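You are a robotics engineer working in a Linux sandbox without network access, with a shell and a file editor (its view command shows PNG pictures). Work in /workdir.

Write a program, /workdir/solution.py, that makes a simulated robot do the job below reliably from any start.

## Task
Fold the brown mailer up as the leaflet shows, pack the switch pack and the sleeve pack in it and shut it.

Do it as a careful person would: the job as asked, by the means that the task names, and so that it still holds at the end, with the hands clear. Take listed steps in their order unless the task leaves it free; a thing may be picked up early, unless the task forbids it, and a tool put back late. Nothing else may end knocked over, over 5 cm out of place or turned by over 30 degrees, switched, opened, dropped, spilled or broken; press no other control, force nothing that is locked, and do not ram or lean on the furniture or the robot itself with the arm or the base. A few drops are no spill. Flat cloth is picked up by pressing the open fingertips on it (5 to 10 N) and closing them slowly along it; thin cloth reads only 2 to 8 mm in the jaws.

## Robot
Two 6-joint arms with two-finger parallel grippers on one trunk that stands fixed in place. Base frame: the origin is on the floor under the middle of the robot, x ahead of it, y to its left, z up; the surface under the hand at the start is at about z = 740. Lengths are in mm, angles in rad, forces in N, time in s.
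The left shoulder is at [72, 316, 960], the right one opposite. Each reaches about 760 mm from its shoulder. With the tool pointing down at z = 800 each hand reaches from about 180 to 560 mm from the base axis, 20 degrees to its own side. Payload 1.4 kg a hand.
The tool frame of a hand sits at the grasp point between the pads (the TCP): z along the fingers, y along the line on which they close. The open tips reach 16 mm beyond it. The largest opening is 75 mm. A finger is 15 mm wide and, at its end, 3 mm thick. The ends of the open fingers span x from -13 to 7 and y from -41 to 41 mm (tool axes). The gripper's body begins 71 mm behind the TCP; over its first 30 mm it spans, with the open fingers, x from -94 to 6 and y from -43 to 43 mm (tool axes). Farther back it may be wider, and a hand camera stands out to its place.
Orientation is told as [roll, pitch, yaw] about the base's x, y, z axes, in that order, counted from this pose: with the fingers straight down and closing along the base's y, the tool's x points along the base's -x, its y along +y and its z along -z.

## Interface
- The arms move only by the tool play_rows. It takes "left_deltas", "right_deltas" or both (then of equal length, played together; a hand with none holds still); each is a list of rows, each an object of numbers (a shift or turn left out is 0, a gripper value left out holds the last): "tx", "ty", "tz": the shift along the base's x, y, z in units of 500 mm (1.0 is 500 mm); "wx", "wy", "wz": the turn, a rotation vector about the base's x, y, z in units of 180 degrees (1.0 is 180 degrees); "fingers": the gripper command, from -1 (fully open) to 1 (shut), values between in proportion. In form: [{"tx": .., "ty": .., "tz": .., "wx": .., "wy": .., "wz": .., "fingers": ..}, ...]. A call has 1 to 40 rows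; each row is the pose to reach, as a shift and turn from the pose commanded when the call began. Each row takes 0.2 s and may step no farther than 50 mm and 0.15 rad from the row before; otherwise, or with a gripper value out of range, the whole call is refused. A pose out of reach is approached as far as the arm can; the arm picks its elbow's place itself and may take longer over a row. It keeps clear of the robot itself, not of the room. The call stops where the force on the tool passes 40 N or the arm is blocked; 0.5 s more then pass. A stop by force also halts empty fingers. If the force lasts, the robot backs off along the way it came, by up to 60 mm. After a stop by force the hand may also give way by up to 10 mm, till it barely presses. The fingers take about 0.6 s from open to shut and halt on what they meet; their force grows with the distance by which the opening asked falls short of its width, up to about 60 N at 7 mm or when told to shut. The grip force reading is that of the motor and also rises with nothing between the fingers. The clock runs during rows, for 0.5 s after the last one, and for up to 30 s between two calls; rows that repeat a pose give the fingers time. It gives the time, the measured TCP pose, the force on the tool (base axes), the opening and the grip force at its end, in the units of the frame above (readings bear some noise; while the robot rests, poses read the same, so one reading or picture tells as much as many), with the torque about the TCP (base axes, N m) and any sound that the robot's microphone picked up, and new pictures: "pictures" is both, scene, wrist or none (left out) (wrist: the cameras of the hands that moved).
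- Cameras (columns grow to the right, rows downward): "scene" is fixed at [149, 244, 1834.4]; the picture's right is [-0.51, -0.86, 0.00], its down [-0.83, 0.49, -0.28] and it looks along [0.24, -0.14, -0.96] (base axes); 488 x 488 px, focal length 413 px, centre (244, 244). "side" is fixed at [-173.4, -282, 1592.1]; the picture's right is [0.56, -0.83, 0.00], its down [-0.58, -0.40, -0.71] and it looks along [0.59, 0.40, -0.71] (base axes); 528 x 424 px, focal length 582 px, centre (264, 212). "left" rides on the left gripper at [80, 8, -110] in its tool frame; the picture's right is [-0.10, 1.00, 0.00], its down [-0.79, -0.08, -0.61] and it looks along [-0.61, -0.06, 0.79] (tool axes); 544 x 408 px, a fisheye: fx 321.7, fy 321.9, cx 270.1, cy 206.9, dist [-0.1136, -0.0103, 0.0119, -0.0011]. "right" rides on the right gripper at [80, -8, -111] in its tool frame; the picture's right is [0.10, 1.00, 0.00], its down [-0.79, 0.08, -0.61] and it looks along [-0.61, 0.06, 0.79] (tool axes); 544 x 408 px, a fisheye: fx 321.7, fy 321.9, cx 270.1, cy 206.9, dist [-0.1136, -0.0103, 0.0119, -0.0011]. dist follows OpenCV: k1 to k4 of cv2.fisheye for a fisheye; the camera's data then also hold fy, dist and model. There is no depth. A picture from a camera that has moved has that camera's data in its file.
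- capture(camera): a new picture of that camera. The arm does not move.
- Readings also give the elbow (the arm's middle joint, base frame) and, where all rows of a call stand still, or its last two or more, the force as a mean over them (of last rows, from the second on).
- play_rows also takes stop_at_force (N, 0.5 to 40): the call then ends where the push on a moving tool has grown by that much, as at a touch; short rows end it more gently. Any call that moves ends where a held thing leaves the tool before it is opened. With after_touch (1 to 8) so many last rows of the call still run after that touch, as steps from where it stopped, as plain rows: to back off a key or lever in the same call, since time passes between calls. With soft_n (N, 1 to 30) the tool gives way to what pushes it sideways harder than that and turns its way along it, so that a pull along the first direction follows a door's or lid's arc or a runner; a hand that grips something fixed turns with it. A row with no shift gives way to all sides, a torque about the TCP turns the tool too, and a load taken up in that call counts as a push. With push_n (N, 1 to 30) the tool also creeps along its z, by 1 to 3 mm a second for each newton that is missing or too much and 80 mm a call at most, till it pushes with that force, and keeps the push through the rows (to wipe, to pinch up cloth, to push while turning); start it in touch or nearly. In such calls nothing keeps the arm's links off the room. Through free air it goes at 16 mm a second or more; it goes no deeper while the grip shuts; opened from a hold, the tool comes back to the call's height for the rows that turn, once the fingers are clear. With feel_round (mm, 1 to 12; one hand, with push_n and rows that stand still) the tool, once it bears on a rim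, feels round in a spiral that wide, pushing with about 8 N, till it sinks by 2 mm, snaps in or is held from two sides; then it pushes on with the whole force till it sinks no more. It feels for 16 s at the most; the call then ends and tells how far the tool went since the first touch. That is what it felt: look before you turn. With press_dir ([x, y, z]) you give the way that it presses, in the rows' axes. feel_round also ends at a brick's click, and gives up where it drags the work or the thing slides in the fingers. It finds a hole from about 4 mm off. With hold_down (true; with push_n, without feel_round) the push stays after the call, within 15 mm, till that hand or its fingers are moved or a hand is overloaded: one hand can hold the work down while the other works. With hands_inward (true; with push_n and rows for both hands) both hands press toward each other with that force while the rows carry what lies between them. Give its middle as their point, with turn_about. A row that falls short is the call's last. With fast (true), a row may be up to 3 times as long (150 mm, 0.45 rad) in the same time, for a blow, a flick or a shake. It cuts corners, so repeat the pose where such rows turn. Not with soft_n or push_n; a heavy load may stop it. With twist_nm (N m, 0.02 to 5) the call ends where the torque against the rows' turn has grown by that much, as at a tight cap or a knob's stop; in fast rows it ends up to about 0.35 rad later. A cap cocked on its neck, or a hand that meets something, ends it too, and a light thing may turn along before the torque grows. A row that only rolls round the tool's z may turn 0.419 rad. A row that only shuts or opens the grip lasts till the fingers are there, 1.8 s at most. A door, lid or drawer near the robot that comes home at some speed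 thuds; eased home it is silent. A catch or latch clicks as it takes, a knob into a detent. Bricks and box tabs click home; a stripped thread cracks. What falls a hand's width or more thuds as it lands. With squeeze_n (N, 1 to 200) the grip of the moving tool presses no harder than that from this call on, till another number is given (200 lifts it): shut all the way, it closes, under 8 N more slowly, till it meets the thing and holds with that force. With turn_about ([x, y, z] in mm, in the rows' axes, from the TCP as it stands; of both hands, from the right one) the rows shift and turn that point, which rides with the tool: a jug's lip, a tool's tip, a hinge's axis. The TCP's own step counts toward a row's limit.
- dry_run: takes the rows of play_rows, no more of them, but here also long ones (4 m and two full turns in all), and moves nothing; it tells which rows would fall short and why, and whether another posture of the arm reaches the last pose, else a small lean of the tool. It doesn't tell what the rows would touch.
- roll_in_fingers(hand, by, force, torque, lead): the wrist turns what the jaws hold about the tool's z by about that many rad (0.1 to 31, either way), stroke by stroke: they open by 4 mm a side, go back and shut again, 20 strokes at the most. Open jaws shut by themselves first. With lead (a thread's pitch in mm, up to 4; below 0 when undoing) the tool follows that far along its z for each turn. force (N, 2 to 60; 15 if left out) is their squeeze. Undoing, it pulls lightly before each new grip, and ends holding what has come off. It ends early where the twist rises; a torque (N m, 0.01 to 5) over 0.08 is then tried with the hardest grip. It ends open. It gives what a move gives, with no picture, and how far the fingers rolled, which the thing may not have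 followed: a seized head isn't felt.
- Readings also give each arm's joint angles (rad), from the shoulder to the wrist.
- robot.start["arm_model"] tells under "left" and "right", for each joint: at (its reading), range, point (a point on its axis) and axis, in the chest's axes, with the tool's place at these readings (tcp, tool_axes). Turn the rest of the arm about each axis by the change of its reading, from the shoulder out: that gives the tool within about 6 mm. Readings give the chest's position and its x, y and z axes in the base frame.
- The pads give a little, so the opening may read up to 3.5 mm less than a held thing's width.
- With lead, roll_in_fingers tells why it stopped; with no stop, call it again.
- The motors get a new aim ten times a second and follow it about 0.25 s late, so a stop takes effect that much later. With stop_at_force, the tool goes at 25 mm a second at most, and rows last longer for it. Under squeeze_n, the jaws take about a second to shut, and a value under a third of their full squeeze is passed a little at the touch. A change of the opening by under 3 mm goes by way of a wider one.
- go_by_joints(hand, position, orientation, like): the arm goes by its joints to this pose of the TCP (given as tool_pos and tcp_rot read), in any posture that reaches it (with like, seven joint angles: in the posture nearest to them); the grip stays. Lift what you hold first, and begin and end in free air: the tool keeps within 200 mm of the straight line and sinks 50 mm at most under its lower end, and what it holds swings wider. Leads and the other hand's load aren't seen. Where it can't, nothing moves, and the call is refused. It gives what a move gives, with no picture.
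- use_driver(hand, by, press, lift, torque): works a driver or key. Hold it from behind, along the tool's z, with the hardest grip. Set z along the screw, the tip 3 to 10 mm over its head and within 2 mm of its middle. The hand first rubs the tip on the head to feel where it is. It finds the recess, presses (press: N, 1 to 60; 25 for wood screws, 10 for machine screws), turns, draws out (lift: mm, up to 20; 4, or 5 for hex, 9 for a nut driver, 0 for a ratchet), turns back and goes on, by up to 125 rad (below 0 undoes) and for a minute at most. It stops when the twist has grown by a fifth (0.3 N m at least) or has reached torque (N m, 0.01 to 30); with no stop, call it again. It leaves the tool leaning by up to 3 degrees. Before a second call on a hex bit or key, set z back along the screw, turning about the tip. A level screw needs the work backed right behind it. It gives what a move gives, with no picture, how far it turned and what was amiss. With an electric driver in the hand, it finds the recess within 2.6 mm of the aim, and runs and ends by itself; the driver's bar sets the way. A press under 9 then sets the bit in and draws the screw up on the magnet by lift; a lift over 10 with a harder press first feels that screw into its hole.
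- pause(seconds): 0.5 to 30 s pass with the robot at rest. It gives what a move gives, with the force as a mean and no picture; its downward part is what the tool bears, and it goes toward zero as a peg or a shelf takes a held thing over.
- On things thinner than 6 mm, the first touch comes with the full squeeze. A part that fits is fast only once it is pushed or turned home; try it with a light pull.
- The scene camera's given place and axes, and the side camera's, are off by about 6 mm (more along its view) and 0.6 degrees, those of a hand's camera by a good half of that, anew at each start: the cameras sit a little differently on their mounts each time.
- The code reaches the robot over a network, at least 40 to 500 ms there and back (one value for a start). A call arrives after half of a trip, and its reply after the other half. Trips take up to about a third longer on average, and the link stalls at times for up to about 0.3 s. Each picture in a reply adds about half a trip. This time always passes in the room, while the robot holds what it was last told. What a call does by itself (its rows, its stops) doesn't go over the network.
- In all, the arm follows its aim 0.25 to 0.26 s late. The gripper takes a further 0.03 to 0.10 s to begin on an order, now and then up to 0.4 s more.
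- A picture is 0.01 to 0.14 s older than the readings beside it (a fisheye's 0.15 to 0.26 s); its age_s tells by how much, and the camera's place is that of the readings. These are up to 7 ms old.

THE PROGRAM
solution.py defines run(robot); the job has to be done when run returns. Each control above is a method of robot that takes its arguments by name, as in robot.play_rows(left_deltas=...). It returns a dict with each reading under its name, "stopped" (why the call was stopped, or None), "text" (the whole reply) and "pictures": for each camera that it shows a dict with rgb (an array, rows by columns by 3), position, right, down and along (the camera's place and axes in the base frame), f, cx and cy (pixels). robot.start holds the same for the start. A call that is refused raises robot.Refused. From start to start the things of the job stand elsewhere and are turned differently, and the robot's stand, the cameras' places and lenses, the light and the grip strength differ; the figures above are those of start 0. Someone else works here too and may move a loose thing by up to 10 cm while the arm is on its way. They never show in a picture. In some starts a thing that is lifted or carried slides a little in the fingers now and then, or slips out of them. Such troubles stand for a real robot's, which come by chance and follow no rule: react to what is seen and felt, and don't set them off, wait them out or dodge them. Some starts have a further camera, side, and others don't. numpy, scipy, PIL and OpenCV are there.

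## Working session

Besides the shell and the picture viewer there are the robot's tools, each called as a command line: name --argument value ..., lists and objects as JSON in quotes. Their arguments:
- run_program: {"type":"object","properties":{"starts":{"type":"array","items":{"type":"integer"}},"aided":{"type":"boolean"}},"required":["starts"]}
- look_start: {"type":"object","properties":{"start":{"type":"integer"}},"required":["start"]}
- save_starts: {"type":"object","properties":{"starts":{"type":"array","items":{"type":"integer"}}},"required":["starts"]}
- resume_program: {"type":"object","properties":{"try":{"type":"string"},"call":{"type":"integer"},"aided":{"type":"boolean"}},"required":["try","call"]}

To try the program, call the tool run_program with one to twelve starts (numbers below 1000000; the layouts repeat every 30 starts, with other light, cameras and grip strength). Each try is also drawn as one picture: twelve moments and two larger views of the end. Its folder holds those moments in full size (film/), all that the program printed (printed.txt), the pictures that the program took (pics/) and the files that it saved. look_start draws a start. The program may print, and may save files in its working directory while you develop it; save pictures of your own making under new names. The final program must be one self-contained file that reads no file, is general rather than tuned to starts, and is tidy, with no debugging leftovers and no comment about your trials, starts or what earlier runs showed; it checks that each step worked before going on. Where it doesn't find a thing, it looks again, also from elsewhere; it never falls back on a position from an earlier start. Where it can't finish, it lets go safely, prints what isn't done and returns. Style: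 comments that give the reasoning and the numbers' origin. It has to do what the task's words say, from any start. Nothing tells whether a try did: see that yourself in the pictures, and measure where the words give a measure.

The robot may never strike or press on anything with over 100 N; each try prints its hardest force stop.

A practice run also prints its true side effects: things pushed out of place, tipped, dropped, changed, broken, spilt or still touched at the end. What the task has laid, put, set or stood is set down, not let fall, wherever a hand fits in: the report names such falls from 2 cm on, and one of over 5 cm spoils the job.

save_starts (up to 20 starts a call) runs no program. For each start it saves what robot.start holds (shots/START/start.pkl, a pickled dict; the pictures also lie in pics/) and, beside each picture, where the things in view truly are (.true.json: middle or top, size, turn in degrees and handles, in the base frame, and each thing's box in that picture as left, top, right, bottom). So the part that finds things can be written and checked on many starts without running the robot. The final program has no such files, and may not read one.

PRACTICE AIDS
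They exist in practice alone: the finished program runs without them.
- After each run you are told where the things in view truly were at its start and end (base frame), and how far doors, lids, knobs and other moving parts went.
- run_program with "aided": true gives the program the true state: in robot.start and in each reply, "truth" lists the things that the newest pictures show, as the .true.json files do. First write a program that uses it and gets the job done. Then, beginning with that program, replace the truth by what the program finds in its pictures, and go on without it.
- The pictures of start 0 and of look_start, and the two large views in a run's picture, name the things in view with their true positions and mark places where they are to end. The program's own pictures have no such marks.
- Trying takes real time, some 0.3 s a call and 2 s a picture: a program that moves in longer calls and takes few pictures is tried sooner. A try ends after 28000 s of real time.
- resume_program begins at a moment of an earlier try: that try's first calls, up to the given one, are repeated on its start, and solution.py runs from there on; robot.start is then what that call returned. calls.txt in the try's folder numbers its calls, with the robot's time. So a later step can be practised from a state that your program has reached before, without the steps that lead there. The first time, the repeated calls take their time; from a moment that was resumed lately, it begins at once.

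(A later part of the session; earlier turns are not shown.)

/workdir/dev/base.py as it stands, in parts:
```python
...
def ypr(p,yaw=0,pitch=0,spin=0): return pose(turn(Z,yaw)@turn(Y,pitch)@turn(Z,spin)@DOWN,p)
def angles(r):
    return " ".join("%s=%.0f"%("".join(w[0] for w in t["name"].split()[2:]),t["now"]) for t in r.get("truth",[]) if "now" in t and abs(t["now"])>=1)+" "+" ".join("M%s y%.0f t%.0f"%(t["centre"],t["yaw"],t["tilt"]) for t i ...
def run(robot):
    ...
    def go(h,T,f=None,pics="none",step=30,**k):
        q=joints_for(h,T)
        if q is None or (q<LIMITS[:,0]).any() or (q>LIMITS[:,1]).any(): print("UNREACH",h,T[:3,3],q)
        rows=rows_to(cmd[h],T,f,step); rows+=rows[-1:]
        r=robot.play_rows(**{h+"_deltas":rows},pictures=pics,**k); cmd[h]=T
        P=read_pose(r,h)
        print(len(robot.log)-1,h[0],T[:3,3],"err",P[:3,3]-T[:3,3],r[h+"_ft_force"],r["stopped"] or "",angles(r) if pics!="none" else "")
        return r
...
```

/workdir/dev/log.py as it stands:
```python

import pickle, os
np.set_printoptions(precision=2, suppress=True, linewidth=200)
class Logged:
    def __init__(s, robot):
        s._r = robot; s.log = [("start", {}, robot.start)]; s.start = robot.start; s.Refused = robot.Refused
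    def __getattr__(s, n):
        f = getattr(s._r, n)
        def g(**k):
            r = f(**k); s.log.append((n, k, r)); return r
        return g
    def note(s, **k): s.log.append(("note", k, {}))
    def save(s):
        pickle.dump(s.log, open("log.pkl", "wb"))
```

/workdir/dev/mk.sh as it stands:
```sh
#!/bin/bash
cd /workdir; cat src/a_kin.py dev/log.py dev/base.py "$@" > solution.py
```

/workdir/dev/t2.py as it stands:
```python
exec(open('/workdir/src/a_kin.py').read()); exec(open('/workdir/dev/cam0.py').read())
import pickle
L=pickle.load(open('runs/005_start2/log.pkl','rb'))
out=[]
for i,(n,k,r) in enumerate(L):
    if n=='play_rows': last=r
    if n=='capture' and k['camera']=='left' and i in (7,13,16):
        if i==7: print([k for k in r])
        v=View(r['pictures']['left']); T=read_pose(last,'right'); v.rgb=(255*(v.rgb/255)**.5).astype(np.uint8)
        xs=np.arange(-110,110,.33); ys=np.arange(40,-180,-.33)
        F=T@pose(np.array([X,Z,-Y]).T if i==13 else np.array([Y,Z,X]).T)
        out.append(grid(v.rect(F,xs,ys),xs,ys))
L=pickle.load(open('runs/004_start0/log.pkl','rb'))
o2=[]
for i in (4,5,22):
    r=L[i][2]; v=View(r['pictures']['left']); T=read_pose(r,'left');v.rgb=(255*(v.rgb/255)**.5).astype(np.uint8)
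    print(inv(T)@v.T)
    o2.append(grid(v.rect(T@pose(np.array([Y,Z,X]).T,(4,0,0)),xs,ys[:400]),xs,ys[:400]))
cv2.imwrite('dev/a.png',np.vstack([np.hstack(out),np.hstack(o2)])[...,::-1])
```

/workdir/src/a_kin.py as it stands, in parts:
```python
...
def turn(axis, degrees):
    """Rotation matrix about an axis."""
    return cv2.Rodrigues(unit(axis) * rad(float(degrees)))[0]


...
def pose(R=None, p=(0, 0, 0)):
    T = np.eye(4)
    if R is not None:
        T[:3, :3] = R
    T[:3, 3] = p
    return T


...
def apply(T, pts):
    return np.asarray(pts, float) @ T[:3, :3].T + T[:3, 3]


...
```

View /workdir/dev/a.png

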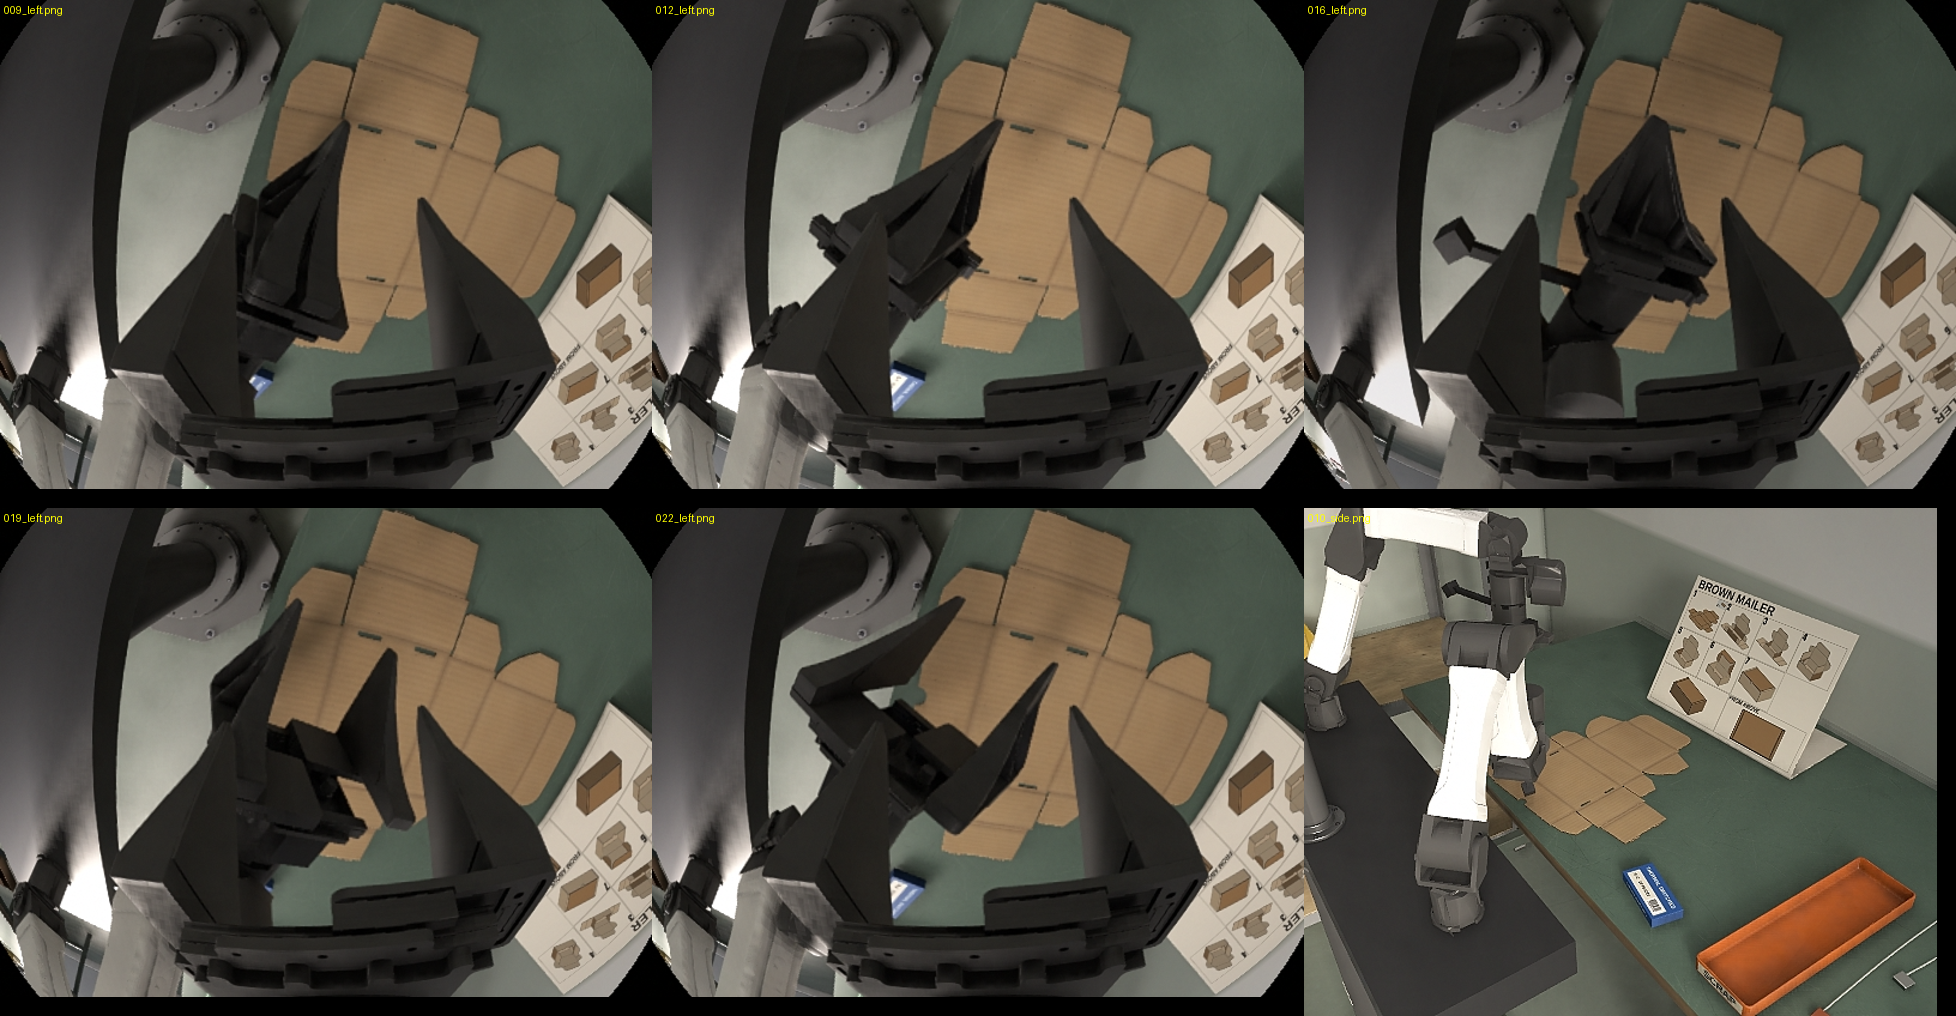

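```bash
cd /workdir; sed -i 's/(4,5,22)/(4,5,21)/; s/print(inv(T)@v.T)/pass/' dev/t2.py; rm dev/a.png; python3 dev/t2.py
```

```text
['stopped', 'text', 'taken', 'truth', 'pictures']
```

View /workdir/dev/a.png

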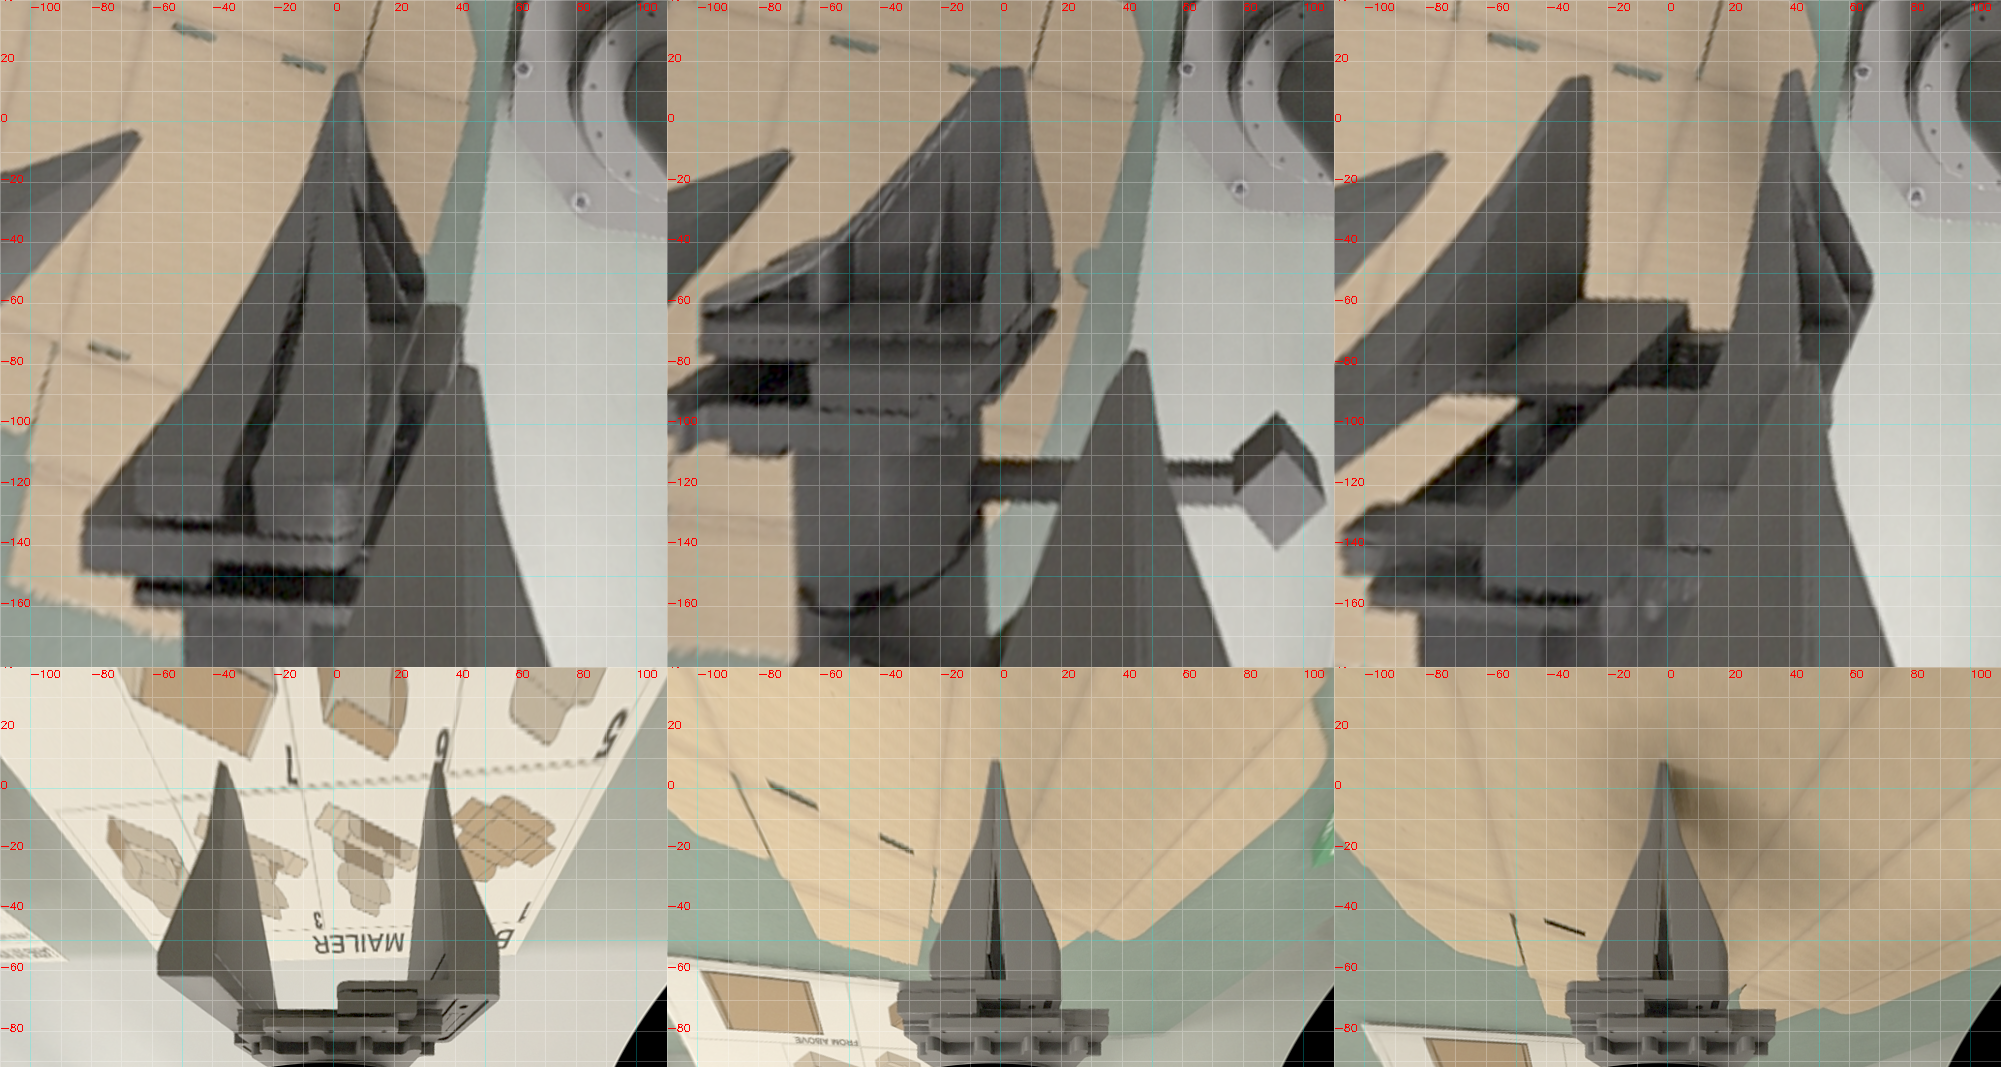

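```bash
cd /workdir; cat >> dev/base.py <<'E'
def true_M(r):
    m=[t for t in r["truth"] if t["name"]=="brown mailer"][0]
    return pose(turn(Z,m["yaw"]),[m["centre"][0],m["centre"][1],740])
def tip(M,p,yaw=0,pitch=0,spin=0,at=(0,0,16)):
    T=ypr(apply(M,p),yaw,pitch,spin); T[:3,3]-=T[:3,:3]@at; return T
E
cat > dev/e3.py <<'E'
def main(robot,go):
    M=true_M(robot.start)
    go("right",tip(M,(240,0,60),97,-35,-90),f=1)
    go("left",tip(M,(-50,0,40),-60,-25),f=1)
    go("left",tip(M,(-50,0,-25),-60,-25),pics="wrist")
    R=lambda u,z,p=-35,**k: go("right",tip(M,(u,0,z),97,p,-90),step=8,**k)
    R(240,-9,pics="wrist")
    R(212,-6,pics="wrist")
    R(212,8,pics="wrist")
    R(208,20,pics="wrist")
    R(195,30,pics="wrist")
    R(175,40,pics="wrist")
    R(150,45,pics="wrist")
    R(125,45,pics="wrist")
    R(100,45,pics="wrist")
    R(75,45,pics="wrist")
    R(50,35,pics="wrist")
    print(angles(robot.capture(camera="left")))
    R(75,50,pics="wrist")
    R(110,50,pics="wrist")
    R(160,40,pics="wrist")
    R(230,30,pics="wrist")
    print(angles(robot.capture(camera="left")))
    robot.pause(seconds=20)
    print(angles(robot.capture(camera="left")))
E
dev/mk.sh dev/e3.py
```

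```text
(no output)
```

run_program --starts '[2]' --aided true

```text
start 2: the program ran to its end; ended at 58 s after 22 calls; force stops 1, the hardest at 40 N; side effects: sm box is still touched; picture: runs/006_start2/film.png
truly, at the start (base frame, mm): brown mailer middle [422.0, 13.0, 741.0], turned -83.0 degrees; switch pack middle [360.0, -340.0, 749.0], turned -102.0 degrees; brown mailer inside top [426.0, 14.0, 743.0], turned -83.0 degrees; sleeve pack middle [382.0, 327.0, 748.0], turned -140.0 degrees; brown mailer left wall top middle [402.0, 170.0, 741.0], turned to 0.0 degrees (shut 90.0, open 0.0); brown mailer left inner wall middle [398.0, 203.0, 741.0], turned to 0.0 degrees (shut 90.0, open 0.0); brown mailer left front ear middle [323.0, 117.0, 741.0], turned to -0.0 degrees (shut 90.0, open 0.0); brown mailer left outer wall middle [407.0, 136.0, 741.0], turned to -0.0 degrees (shut 90.0, open 0.0); brown mailer left back ear middle [493.0, 138.0, 741.0], turned to 0.0 degrees (shut 90.0, open 0.0); brown mailer front wall middle [336.0, 3.0, 741.0], turned to 0.0 degrees (shut 90.0, open 0.0); brown mailer right front ear middle [351.0, -111.0, 741.0], turned to -0.0 degrees (shut 90.0, open 0.0); brown mailer back wall middle [509.0, 24.0, 741.0], turned to -0.0 degrees (shut 90.0, open 0.0); brown mailer left lid wing middle [581.0, 139.0, 741.0], turned to 0.0 degrees (shut 90.0, open 0.0); brown mailer right outer wall middle [438.0, -110.0, 741.0], turned to -0.0 degrees (shut 90.0, open 0.0); brown mailer right wall top middle [442.0, -143.0, 741.0], turned to 0.0 degrees (shut 90.0, open 0.0); brown mailer right inner wall middle [446.0, -176.0, 741.0], turned to 0.0 degrees (shut 90.0, open 0.0)
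truly, at the end (base frame, mm): brown mailer middle [422.0, 16.0, 742.0], turned -83.0 degrees; switch pack middle [360.0, -340.0, 749.0], turned -102.0 degrees; brown mailer inside top [426.0, 16.0, 743.0], turned -83.0 degrees; sleeve pack middle [382.0, 327.0, 748.0], turned -140.0 degrees; brown mailer right inner wall middle [445.0, -174.0, 742.0], turned to -0.0 degrees (shut 90.0, open 0.0); brown mailer left outer wall middle [407.0, 139.0, 742.0], turned to 0.0 degrees (shut 90.0, open 0.0); brown mailer right wall top middle [441.0, -141.0, 742.0], turned to -0.0 degrees (shut 90.0, open 0.0); brown mailer front wall middle [336.0, 6.0, 742.0], turned to 0.0 degrees (shut 90.0, open 0.0); brown mailer back wall middle [509.0, 26.0, 742.0], turned to -0.0 degrees (shut 90.0, open 0.0); brown mailer left wall top middle [403.0, 173.0, 742.0], turned to -0.0 degrees (shut 90.0, open 0.0); brown mailer left front ear middle [323.0, 120.0, 742.0], turned to 0.0 degrees (shut 90.0, open 0.0); brown mailer left back ear middle [494.0, 140.0, 742.0], turned to 0.0 degrees (shut 90.0, open 0.0); brown mailer right outer wall middle [437.0, -107.0, 742.0], turned to 0.0 degrees (shut 90.0, open 0.0); brown mailer left inner wall middle [399.0, 206.0, 742.0], turned to -0.0 degrees (shut 90.0, open 0.0); brown mailer right back ear middle [521.0, -88.0, 742.0], turned to 0.0 degrees (shut 90.0, open 0.0); brown mailer right front ear middle [351.0, -108.0, 742.0], turned to -0.0 degrees (shut 90.0, open 0.0)
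truly, parts that move: brown mailer left wall top turns from 90 (shut) to 0 (open) degrees: 0 at the start, 0 to 0 on the way, -0 at the end; brown mailer left inner wall turns from 90 (shut) to 0 (open) degrees: 0 at the start, 0 to 0 on the way, -0 at the end; brown mailer left front ear turns from 90 (shut) to 0 (open) degrees: -0 at the start, -0 to -0 on the way, 0 at the end; brown mailer left outer wall turns from 90 (shut) to 0 (open) degrees: -0 at the start, -0 to -0 on the way, 0 at the end; brown mailer left back ear turns from 90 (shut) to 0 (open) degrees: 0 at the start, 0 to 0 on the way, 0 at the end; brown mailer front wall turns from 90 (shut) to 0 (open) degrees: 0 at the start, 0 to 0 on the way, 0 at the end; brown mailer right front ear turns from 90 (shut) to 0 (open) degrees: -0 at the start, -0 to -0 on the way, -0 at the end; brown mailer back wall turns from 90 (shut) to 0 (open) degrees: -0 at the start, -0 to -0 on the way, -0 at the end
1 r [ 452.37 -234.32  813.11] err [-0.27 -0.98  1.49] [-3.6, 0.8, 0.2]  
2 l [412.53  68.48 794.5 ] err [3.67 2.12 5.9 ] [0.2, -0.2, 0.6]  
3 l [412.53  68.48 729.5 ] err [ 5.17  1.22 29.1 ] [0.3, -0.6, 1.0] stopped in row 4 (left hand): the force on the tool passed its limit at 40 N (the readings are from after the stop); the commanded pose is now the measured one  M[422.0, 13.0, 742.0] y-83 t0
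4 r [ 452.37 -234.32  744.11] err [ 3.43 -0.68  8.99] [0.6, -0.6, 2.4]   M[422.0, 13.0, 742.0] y-83 t0
5 r [ 448.95 -206.53  747.11] err [  7.25 -13.47   6.29] [4.0, -3.2, 3.3]   M[422.0, 13.0, 742.0] y-83 t0
6 r [ 448.95 -206.53  761.11] err [-0.55 -5.17 -6.71] [1.5, 0.3, -1.1]   M[422.0, 16.0, 742.0] y-83 t0
7 r [ 448.47 -202.56  773.11] err [ 0.43 -5.54 -6.51] [3.9, -1.1, -0.8]   M[422.0, 16.0, 742.0] y-83 t0
8 r [ 446.88 -189.66  783.11] err [ 0.02 -4.94 -5.91] [2.6, -0.3, -1.7]   M[422.0, 16.0, 742.0] y-83 t0
9 r [ 444.45 -169.8   793.11] err [-1.55 -5.1  -5.41] [2.7, 0.0, -1.1]   M[422.0, 16.0, 742.0] y-83 t0
10 r [ 441.4  -144.99  798.11] err [-1.6  -5.11 -5.71] [4.0, -0.7, -1.1]   M[422.0, 16.0, 742.0] y-83 t0
11 r [ 438.35 -120.18  798.11] err [-1.55 -5.02 -4.91] [2.0, 0.8, -1.7]   M[422.0, 16.0, 742.0] y-83 t0
12 r [435.31 -95.36 798.11] err [-1.21 -3.94 -4.31] [3.0, -0.7, -1.2]   M[422.0, 16.0, 742.0] y-83 t0
13 r [432.26 -70.55 798.11] err [-3.56 -4.45 -3.01] [-1.2, -0.5, -0.7]   M[422.0, 16.0, 742.0] y-83 t0
14 r [429.21 -45.74 788.11] err [-1.41 -3.16  5.79] [-3.2, -0.9, 1.5]   M[422.0, 16.0, 742.0] y-83 t0
 M[422.0, 16.0, 742.0] y-83 t0
16 r [432.26 -70.55 803.11] err [-3.76 -0.35 -7.51] [1.3, 0.5, -0.6]   M[422.0, 16.0, 742.0] y-83 t0
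17 r [ 436.52 -105.29  803.11] err [-0.52 -0.51 -5.41] [2.7, 0.3, -0.7]   M[422.0, 16.0, 742.0] y-83 t0
18 r [ 442.62 -154.92  793.11] err [ 0.48 -1.18  1.89] [-2.3, -0.8, 0.1]   M[422.0, 16.0, 742.0] y-83 t0
19 r [ 451.15 -224.39  783.11] err [-0.15 -0.81  3.29] [-3.9, 0.6, 1.5]   M[422.0, 16.0, 742.0] y-83 t0
 M[422.0, 16.0, 742.0] y-83 t0
 M[422.0, 16.0, 742.0] y-83 t0
```

```bash
cd /workdir; python3 - <<'E'
s=open('dev/e3.py').read()
s=s.replace('''    go("left",tip(M,(-50,0,-25),-60,-25),pics="wrist")''','''    go("left",tip(M,(-50,0,12),-60,-25))
    go("left",tip(M,(-50,0,-28),-60,-25),step=5,pics="wrist")''').replace("R(212,8","R(208,10").replace("R(208,20","R(202,22").replace("R(195,30","R(190,33")
open('dev/e3.py','w').write(s)
s=open('dev/base.py').read()
s=s.replace('T[:3,3],"err",P[:3,3]-T[:3,3]','"err",(P[:3,3]-T[:3,3]).round().astype(int)')
open('dev/base.py','w').write(s)
E
dev/mk.sh dev/e3.py
```

```text
(no output)
```

run_program --starts '[2]' --aided true

```text
start 2: the program ran to its end; ended at 60 s after 23 calls; force stops 0; side effects: sm box is still touched; picture: runs/007_start2/film.png
truly, at the start (base frame, mm): brown mailer middle [422.0, 13.0, 741.0], turned -83.0 degrees; switch pack middle [360.0, -340.0, 749.0], turned -102.0 degrees; brown mailer inside top [426.0, 14.0, 743.0], turned -83.0 degrees; sleeve pack middle [382.0, 327.0, 748.0], turned -140.0 degrees; brown mailer left wall top middle [402.0, 170.0, 741.0], turned to 0.0 degrees (shut 90.0, open 0.0); brown mailer left inner wall middle [398.0, 203.0, 741.0], turned to 0.0 degrees (shut 90.0, open 0.0); brown mailer left front ear middle [323.0, 117.0, 741.0], turned to -0.0 degrees (shut 90.0, open 0.0); brown mailer left outer wall middle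 [407.0, 136.0, 741.0], turned to -0.0 degrees (shut 90.0, open 0.0); brown mailer left back ear middle [493.0, 138.0, 741.0], turned to 0.0 degrees (shut 90.0, open 0.0); brown mailer front wall middle [336.0, 3.0, 741.0], turned to 0.0 degrees (shut 90.0, open 0.0); brown mailer right front ear middle [351.0, -111.0, 741.0], turned to -0.0 degrees (shut 90.0, open 0.0); brown mailer back wall middle [509.0, 24.0, 741.0], turned to -0.0 degrees (shut 90.0, open 0.0); brown mailer left lid wing middle [581.0, 139.0, 741.0], turned to 0.0 degrees (shut 90.0, open 0.0); brown mailer right outer wall middle [438.0, -110.0, 741.0], turned to -0.0 degrees (shut 90.0, open 0.0); brown mailer right wall top middle [442.0, -143.0, 741.0], turned to 0.0 degrees (shut 90.0, open 0.0); brown mailer right inner wall middle [446.0, -176.0, 741.0], turned to 0.0 degrees (shut 90.0, open 0.0)
truly, at the end (base frame, mm): brown mailer middle [424.0, 12.0, 741.0], turned -83.0 degrees; switch pack middle [360.0, -340.0, 749.0], turned -102.0 degrees; brown mailer inside top [428.0, 13.0, 743.0], turned -83.0 degrees; sleeve pack middle [382.0, 327.0, 748.0], turned -140.0 degrees; brown mailer right inner wall middle [447.0, -178.0, 742.0], turned to -0.0 degrees (shut 90.0, open 0.0); brown mailer left outer wall middle [408.0, 135.0, 741.0], turned to 0.0 degrees (shut 90.0, open 0.0); brown mailer right wall top middle [443.0, -145.0, 742.0], turned to 0.0 degrees (shut 90.0, open 0.0); brown mailer front wall middle [338.0, 1.0, 742.0], turned to 0.0 degrees (shut 90.0, open 0.0); brown mailer back wall middle [510.0, 23.0, 741.0], turned to 0.0 degrees (shut 90.0, open 0.0); brown mailer left wall top middle [404.0, 169.0, 742.0], turned to -0.0 degrees (shut 90.0, open 0.0);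 brown mailer left back ear middle [494.0, 137.0, 742.0], turned to 0.0 degrees (shut 90.0, open 0.0); brown mailer left front ear middle [324.0, 116.0, 742.0], turned to 0.0 degrees (shut 90.0, open 0.0); brown mailer right outer wall middle [439.0, -111.0, 742.0], turned to 0.0 degrees (shut 90.0, open 0.0); brown mailer left inner wall middle [400.0, 202.0, 742.0], turned to -0.0 degrees (shut 90.0, open 0.0); brown mailer right front ear middle [353.0, -113.0, 742.0], turned to -0.0 degrees (shut 90.0, open 0.0); brown mailer right back ear middle [523.0, -91.0, 742.0], turned to 0.0 degrees (shut 90.0, open 0.0)
truly, parts that move: brown mailer left wall top turns from 90 (shut) to 0 (open) degrees: 0 at the start, 0 to 0 on the way, -0 at the end; brown mailer left inner wall turns from 90 (shut) to 0 (open) degrees: 0 at the start, 0 to 0 on the way, -0 at the end; brown mailer left front ear turns from 90 (shut) to 0 (open) degrees: -0 at the start, -0 to -0 on the way, 0 at the end; brown mailer left outer wall turns from 90 (shut) to 0 (open) degrees: -0 at the start, -0 to -0 on the way, 0 at the end; brown mailer left back ear turns from 90 (shut) to 0 (open) degrees: 0 at the start, 0 to 0 on the way, 0 at the end; brown mailer front wall turns from 90 (shut) to 0 (open) degrees: 0 at the start, 0 to 0 on the way, 0 at the end; brown mailer right front ear turns from 90 (shut) to 0 (open) degrees: -0 at the start, -0 to -0 on the way, -0 at the end; brown mailer back wall turns from 90 (shut) to 0 (open) degrees: -0 at the start, -0 to -0 on the way, 0 at the end
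1 r err [ 0 -1  1] [-3.6, 0.8, 0.2]  
2 l err [4 2 6] [0.2, -0.2, 0.6]  
3 l err [3 1 5] [0.4, -0.5, 1.9]  
4 l err [ 4  0 30] [-7.1, 5.4, 17.8]   M[422.0, 13.0, 741.0] y-83 t0
5 r err [ 3 -1  9] [-1.2, -0.2, 3.1]   M[422.0, 13.0, 741.0] y-83 t0
6 r err [  7 -11   6] [2.1, -2.9, 3.4]   M[422.0, 13.0, 741.0] y-83 t0
7 r err [  3 -11  -8] [3.7, -4.0, -1.3]   M[422.0, 13.0, 741.0] y-83 t0
8 r err [ 0 -4 -8] [3.2, 0.4, -0.8]   M[422.0, 13.0, 741.0] y-83 t0
9 r err [ 1 -4 -7] [3.5, -0.5, -1.0]   M[422.0, 13.0, 741.0] y-83 t0
10 r err [-2 -5 -8] [3.9, -0.4, -1.5]   M[423.0, 13.0, 741.0] y-83 t0
11 r err [-1 -4 -7] [4.9, -0.7, -1.4]   M[423.0, 13.0, 741.0] y-83 t0
12 r err [-2 -4 -7] [2.0, 0.5, -1.0]   M[423.0, 13.0, 741.0] y-83 t0
13 r err [-2 -3 -6] [1.9, 0.2, -1.2]   M[423.0, 13.0, 741.0] y-83 t0
14 r err [-3 -4 -5] [0.4, -0.5, -1.6]   M[423.0, 13.0, 741.0] y-83 t0
15 r err [ 0 -1  5] [-3.2, -0.5, 0.0]   M[423.0, 13.0, 741.0] y-83 t0
 M[423.0, 13.0, 741.0] y-83 t0
17 r err [-1  2 -6] [3.4, 1.3, -1.6]   M[423.0, 13.0, 741.0] y-83 t0
18 r err [ 0  1 -7] [2.4, 0.3, -0.4]   M[423.0, 13.0, 741.0] y-83 t0
19 r err [0 0 1] [-2.7, 0.9, 0.0]   M[423.0, 13.0, 741.0] y-83 t0
20 r err [0 0 3] [-6.8, 1.8, 1.8]   M[423.0, 13.0, 741.0] y-83 t0
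 M[423.0, 13.0, 741.0] y-83 t0
 M[424.0, 12.0, 741.0] y-83 t0
```

```bash
cd /workdir; cat > dev/lp.py <<'E'
import sys,pickle,glob,numpy as np,cv2
# usage: lp.py run cols scale [crop=x0,y0,x1,y1] idx:cam ...
run=glob.glob(f'/workdir/runs/*{sys.argv[1]}_*')[0]; cols=int(sys.argv[2]); sc=float(sys.argv[3])
L=pickle.load(open(run+'/log.pkl','rb')); ims=[]; crop=None
for a in sys.argv[4:]:
    if a.startswith('crop='): crop=list(map(int,a[5:].split(','))) if a[5:] else None; continue
    i,c=a.split(':')
    for j in (range(int(i.split('-')[0]),min(len(L),int(i.split('-')[1])+1)) if '-' in i else [int(i)]):
        for n,p in L[j][2].get('pictures',{}).items():
            if n.startswith(c):
                im=p['rgb'] if 'rgb' in p else cv2.imdecode(p['png'],1); im=im[crop[1]:crop[3],crop[0]:crop[2]] if crop else im
                im=cv2.resize(im,None,fx=sc,fy=sc,interpolation=cv2.INTER_CUBIC if sc>1 else cv2.INTER_AREA); cv2.putText(im,f'{j} {n}',(3,14),0,.5,(255,255,0)); ims.append(im)
w=max(i.shape[1] for i in ims); h=max(i.shape[0] for i in ims); W=np.zeros((-(-len(ims)//cols)*h,cols*w,3),np.uint8)
for k,i in enumerate(ims): W[k//cols*h:k//cols*h+i.shape[0],k%cols*w:k%cols*w+i.shape[1]]=i
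cv2.imwrite('/workdir/dev/a.png',W[...,::-1]); print(W.shape)
E
python3 dev/lp.py 007 2 3 crop=170,120,370,260 5-8:r
```

```text
(840, 1200, 3)
```

View /workdir/dev/a.png

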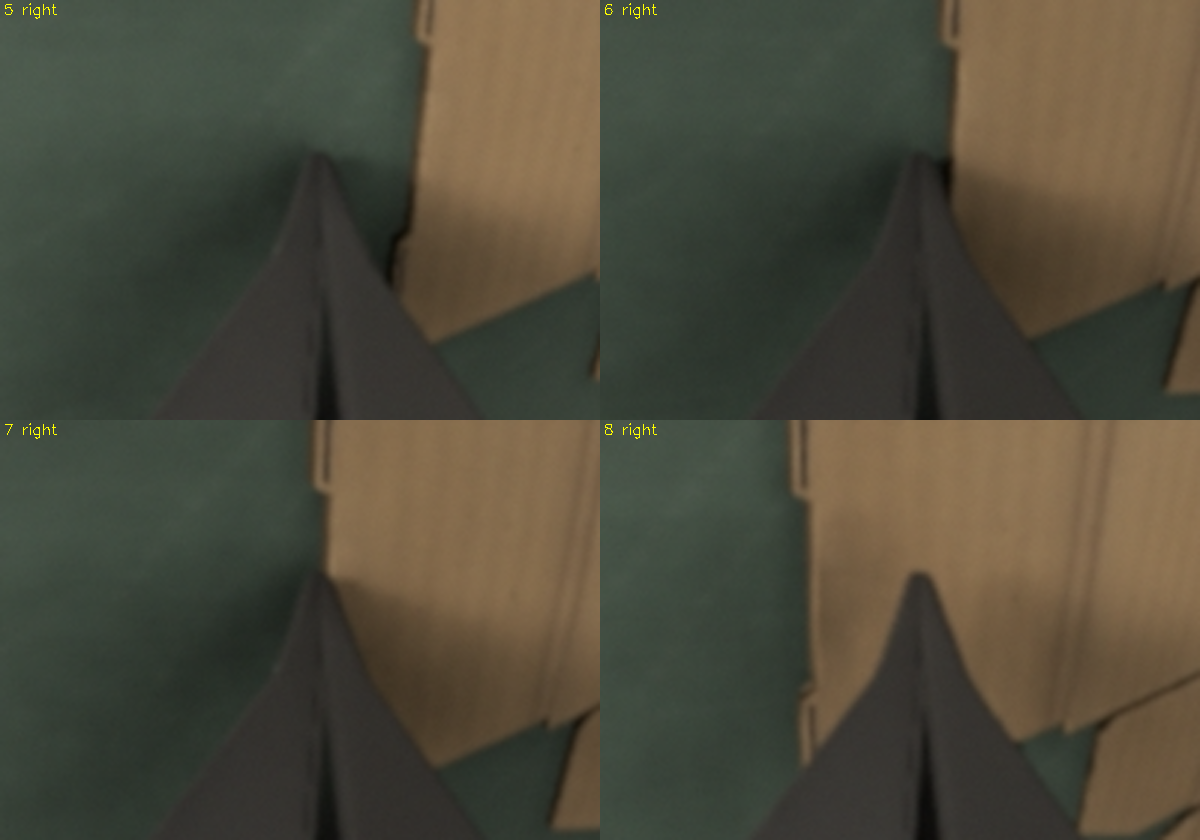

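```bash
cd /workdir; cat > dev/e3.py <<'E'
def main(robot,go):
    M=true_M(robot.start)
    go("right",tip(M,(240,0,60),97,-50,-90),f=1)
    go("left",tip(M,(-50,0,40),-60,-25),f=1)
    go("left",tip(M,(-50,0,12),-60,-25))
    go("left",tip(M,(-50,0,-28),-60,-25),step=5)
    R=lambda u,z,p=-50,step=6,**k: go("right",tip(M,(u,0,z),97,p,-90),step=step,**k)
    R(236,-7)
    R(195,-6,pics="wrist")
    R(195,5,pics="wrist")
    R(195,12,pics="wrist")
    R(195,20,pics="wrist")
    R(190,33,pics="wrist")
    R(175,40,pics="wrist")
    R(150,45,pics="wrist")
    R(125,45,pics="wrist")
    R(100,45,pics="wrist")
    R(75,45,pics="wrist")
    R(50,35,pics="wrist")
    R(75,50,pics="wrist")
    R(110,50,pics="wrist")
    R(160,40,pics="wrist")
    R(230,30,pics="wrist")
    robot.pause(seconds=20)
    print(angles(robot.capture(camera="right")))
E
dev/mk.sh dev/e3.py
```

```text
(no output)
```

run_program --starts '[2]' --aided true

```text
start 2: the program ran to its end; ended at 64 s after 22 calls; force stops 0; side effects: sm box is still touched; picture: runs/008_start2/film.png
truly, at the start (base frame, mm): brown mailer middle [422.0, 13.0, 741.0], turned -83.0 degrees; switch pack middle [360.0, -340.0, 749.0], turned -102.0 degrees; brown mailer inside top [426.0, 14.0, 743.0], turned -83.0 degrees; sleeve pack middle [382.0, 327.0, 748.0], turned -140.0 degrees; brown mailer left wall top middle [402.0, 170.0, 741.0], turned to 0.0 degrees (shut 90.0, open 0.0); brown mailer left inner wall middle [398.0, 203.0, 741.0], turned to 0.0 degrees (shut 90.0, open 0.0); brown mailer left front ear middle [323.0, 117.0, 741.0], turned to -0.0 degrees (shut 90.0, open 0.0); brown mailer left outer wall middle [407.0, 136.0, 741.0], turned to -0.0 degrees (shut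 90.0, open 0.0); brown mailer left back ear middle [493.0, 138.0, 741.0], turned to 0.0 degrees (shut 90.0, open 0.0); brown mailer front wall middle [336.0, 3.0, 741.0], turned to 0.0 degrees (shut 90.0, open 0.0); brown mailer right front ear middle [351.0, -111.0, 741.0], turned to -0.0 degrees (shut 90.0, open 0.0); brown mailer back wall middle [509.0, 24.0, 741.0], turned to -0.0 degrees (shut 90.0, open 0.0); brown mailer left lid wing middle [581.0, 139.0, 741.0], turned to 0.0 degrees (shut 90.0, open 0.0); brown mailer right outer wall middle [438.0, -110.0, 741.0], turned to -0.0 degrees (shut 90.0, open 0.0); brown mailer right wall top middle [442.0, -143.0, 741.0], turned to 0.0 degrees (shut 90.0, open 0.0); brown mailer right inner wall middle [446.0, -176.0, 741.0], turned to 0.0 degrees (shut 90.0, open 0.0)
truly, at the end (base frame, mm): brown mailer middle [424.0, 12.0, 741.0], turned -83.0 degrees; switch pack middle [360.0, -340.0, 749.0], turned -102.0 degrees; brown mailer inside top [428.0, 13.0, 743.0], turned -83.0 degrees; sleeve pack middle [382.0, 327.0, 748.0], turned -140.0 degrees; brown mailer right inner wall middle [447.0, -178.0, 742.0], turned to -0.1 degrees (shut 90.0, open 0.0); brown mailer left outer wall middle [408.0, 135.0, 741.0], turned to 0.0 degrees (shut 90.0, open 0.0); brown mailer right wall top middle [443.0, -144.0, 742.0], turned to -0.3 degrees (shut 90.0, open 0.0); brown mailer front wall middle [338.0, 1.0, 742.0], turned to 0.0 degrees (shut 90.0, open 0.0); brown mailer back wall middle [510.0, 23.0, 741.0], turned to 0.0 degrees (shut 90.0, open 0.0); brown mailer left wall top middle [404.0, 169.0, 742.0], turned to -0.0 degrees (shut 90.0, open 0.0); brown mailer left back ear middle [494.0, 137.0, 742.0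], turned to 0.0 degrees (shut 90.0, open 0.0); brown mailer left front ear middle [324.0, 116.0, 742.0], turned to 0.0 degrees (shut 90.0, open 0.0); brown mailer right outer wall middle [439.0, -111.0, 742.0], turned to 0.4 degrees (shut 90.0, open 0.0); brown mailer left inner wall middle [400.0, 202.0, 742.0], turned to -0.0 degrees (shut 90.0, open 0.0); brown mailer right back ear middle [523.0, -91.0, 742.0], turned to 0.0 degrees (shut 90.0, open 0.0); brown mailer right front ear middle [353.0, -112.0, 742.0], turned to -0.0 degrees (shut 90.0, open 0.0)
truly, parts that move: brown mailer left wall top turns from 90 (shut) to 0 (open) degrees: 0 at the start, 0 to 0 on the way, -0 at the end; brown mailer left inner wall turns from 90 (shut) to 0 (open) degrees: 0 at the start, 0 to 0 on the way, -0 at the end; brown mailer left front ear turns from 90 (shut) to 0 (open) degrees: -0 at the start, -0 to -0 on the way, 0 at the end; brown mailer left outer wall turns from 90 (shut) to 0 (open) degrees: -0 at the start, -0 to -0 on the way, 0 at the end; brown mailer left back ear turns from 90 (shut) to 0 (open) degrees: 0 at the start, 0 to 0 on the way, 0 at the end; brown mailer front wall turns from 90 (shut) to 0 (open) degrees: 0 at the start, 0 to 0 on the way, 0 at the end; brown mailer right front ear turns from 90 (shut) to 0 (open) degrees: -0 at the start, -0 to -0 on the way, -0 at the end; brown mailer back wall turns from 90 (shut) to 0 (open) degrees: -0 at the start, -0 to -0 on the way, 0 at the end
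1 r err [ 0 -1  3] [-5.0, 1.6, 0.7]  
2 l err [4 2 6] [0.2, -0.2, 0.6]  
3 l err [3 1 4] [0.9, -1.2, 0.8]  
4 l err [ 4  0 30] [-6.1, 5.4, 18.5]  
5 r err [ 1 -3  7] [-4.2, 0.7, 3.4]  
6 r err [  9 -21   7] [2.9, -8.8, 4.6]   M[422.0, 13.0, 741.0] y-83 t0
7 r err [  9 -21  -3] [6.5, -7.1, -0.3]   M[422.0, 13.0, 741.0] y-83 t0
8 r err [  9 -21 -10] [4.8, -7.8, -0.1]   M[422.0, 13.0, 741.0] y-83 t0
9 r err [  9 -21 -12] [5.1, -7.1, -2.1]  riw=2 rwt=2 M[422.0, 13.0, 741.0] y-83 t0
10 r err [ 2 -3 -9] [2.8, -0.1, 0.2]   M[422.0, 13.0, 741.0] y-83 t0
11 r err [-2 -4 -7] [2.4, -1.4, -1.3]   M[423.0, 13.0, 741.0] y-83 t0
12 r err [-2 -4 -8] [2.1, -1.3, -1.3]   M[423.0, 13.0, 741.0] y-83 t0
13 r err [-2 -5 -7] [-0.3, -1.1, -1.0]   M[423.0, 13.0, 741.0] y-83 t0
14 r err [-1 -4 -8] [2.8, -1.1, -0.9]   M[423.0, 13.0, 741.0] y-83 t0
15 r err [-1 -3 -6] [2.0, 0.1, -2.1]   M[423.0, 13.0, 741.0] y-83 t0
16 r err [ 2 -2  3] [1.6, 0.6, 0.3]   M[423.0, 13.0, 741.0] y-83 t0
17 r err [-4  1 -9] [0.7, 1.2, -1.1]   M[423.0, 13.0, 741.0] y-83 t0
18 r err [-4  0 -6] [-0.6, -0.3, -1.3]   M[423.0, 13.0, 741.0] y-83 t0
19 r err [0 1 2] [-3.7, 0.7, 0.8]   M[423.0, 13.0, 741.0] y-83 t0
20 r err [2 3 4] [-2.2, 0.3, 1.6]   M[423.0, 13.0, 741.0] y-83 t0
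 M[424.0, 12.0, 741.0] y-83 t0
```

```bash
cd /workdir; python3 dev/lp.py 008 2 4 crop=210,130,340,220 6-9:r
```

```text
(720, 1040, 3)
```

View /workdir/dev/a.png

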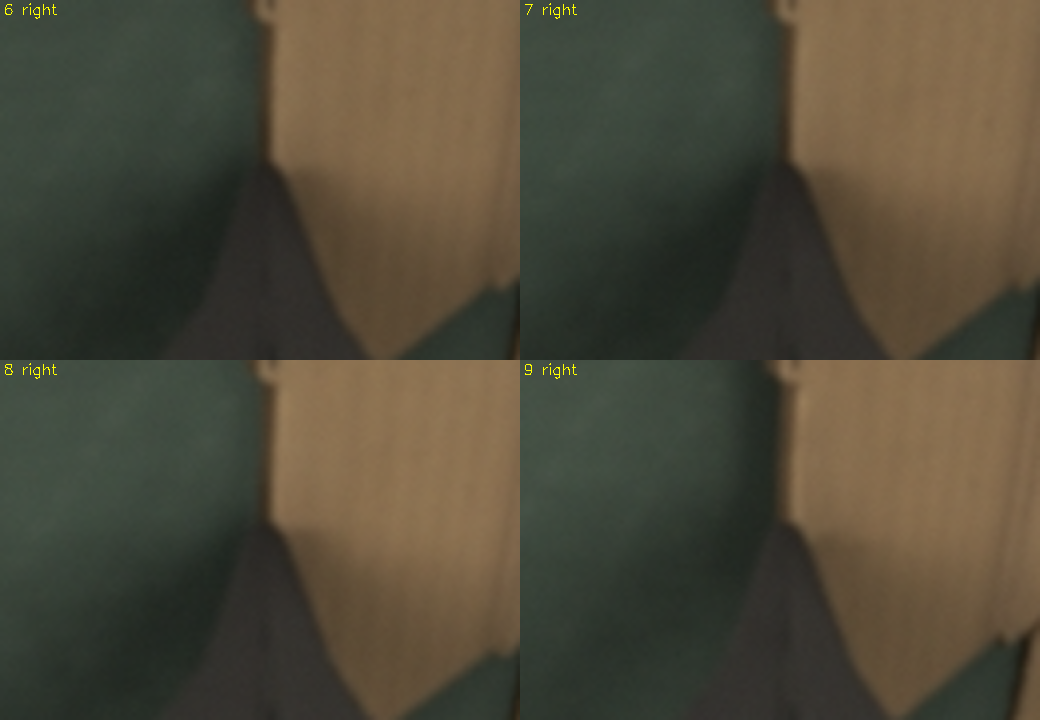

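```bash
cd /workdir; cat > dev/e3.py <<'E'
def main(robot,go):
    M=true_M(robot.start)
    R=lambda v,z,p=-12,step=8,u=60,**k: go("right",tip(M,(u,v,z),7,p,90),step=step,**k)
    R(-135,50,step=30,f=1)
    go("left",tip(M,(-75,20,40),-83,-40),f=1)
    go("left",tip(M,(-75,20,12),-83,-40))
    go("left",tip(M,(-75,20,-28),-83,-40),step=5)
    R(-135,-7,u=25)
    R(-100,-5,u=25,pics="wrist")
    R(-98,25,u=25,pics="wrist")
    R(-85,40,u=25,pics="wrist")
    R(-75,40,u=25,pics="wrist")
    R(-120,15,u=40,pics="wrist")
    R(-55,45,u=40,pics="wrist")
    R(-115,15,u=40,pics="wrist")
    R(-55,45,u=40)
    R(-30,38,u=40,pics="wrist")
    R(-55,45,u=40)
    R(-110,20,u=40,pics="wrist")
    R(-55,45,u=40)
    R(-30,38,u=40)
    R(-15,15,u=40,pics="wrist")
    R(-55,45,u=40)
    R(-110,20,u=40,pics="wrist")
    R(-55,45,u=40)
    R(-30,38,u=40)
    R(-15,15,u=40)
    R(-10,-10,u=40,pics="wrist")
    R(-55,45,u=40)
    R(-110,20,u=40,pics="wrist")
    robot.pause(seconds=20)
    print(angles(robot.capture(camera="right")))
E
dev/mk.sh dev/e3.py
```

```text
(no output)
```

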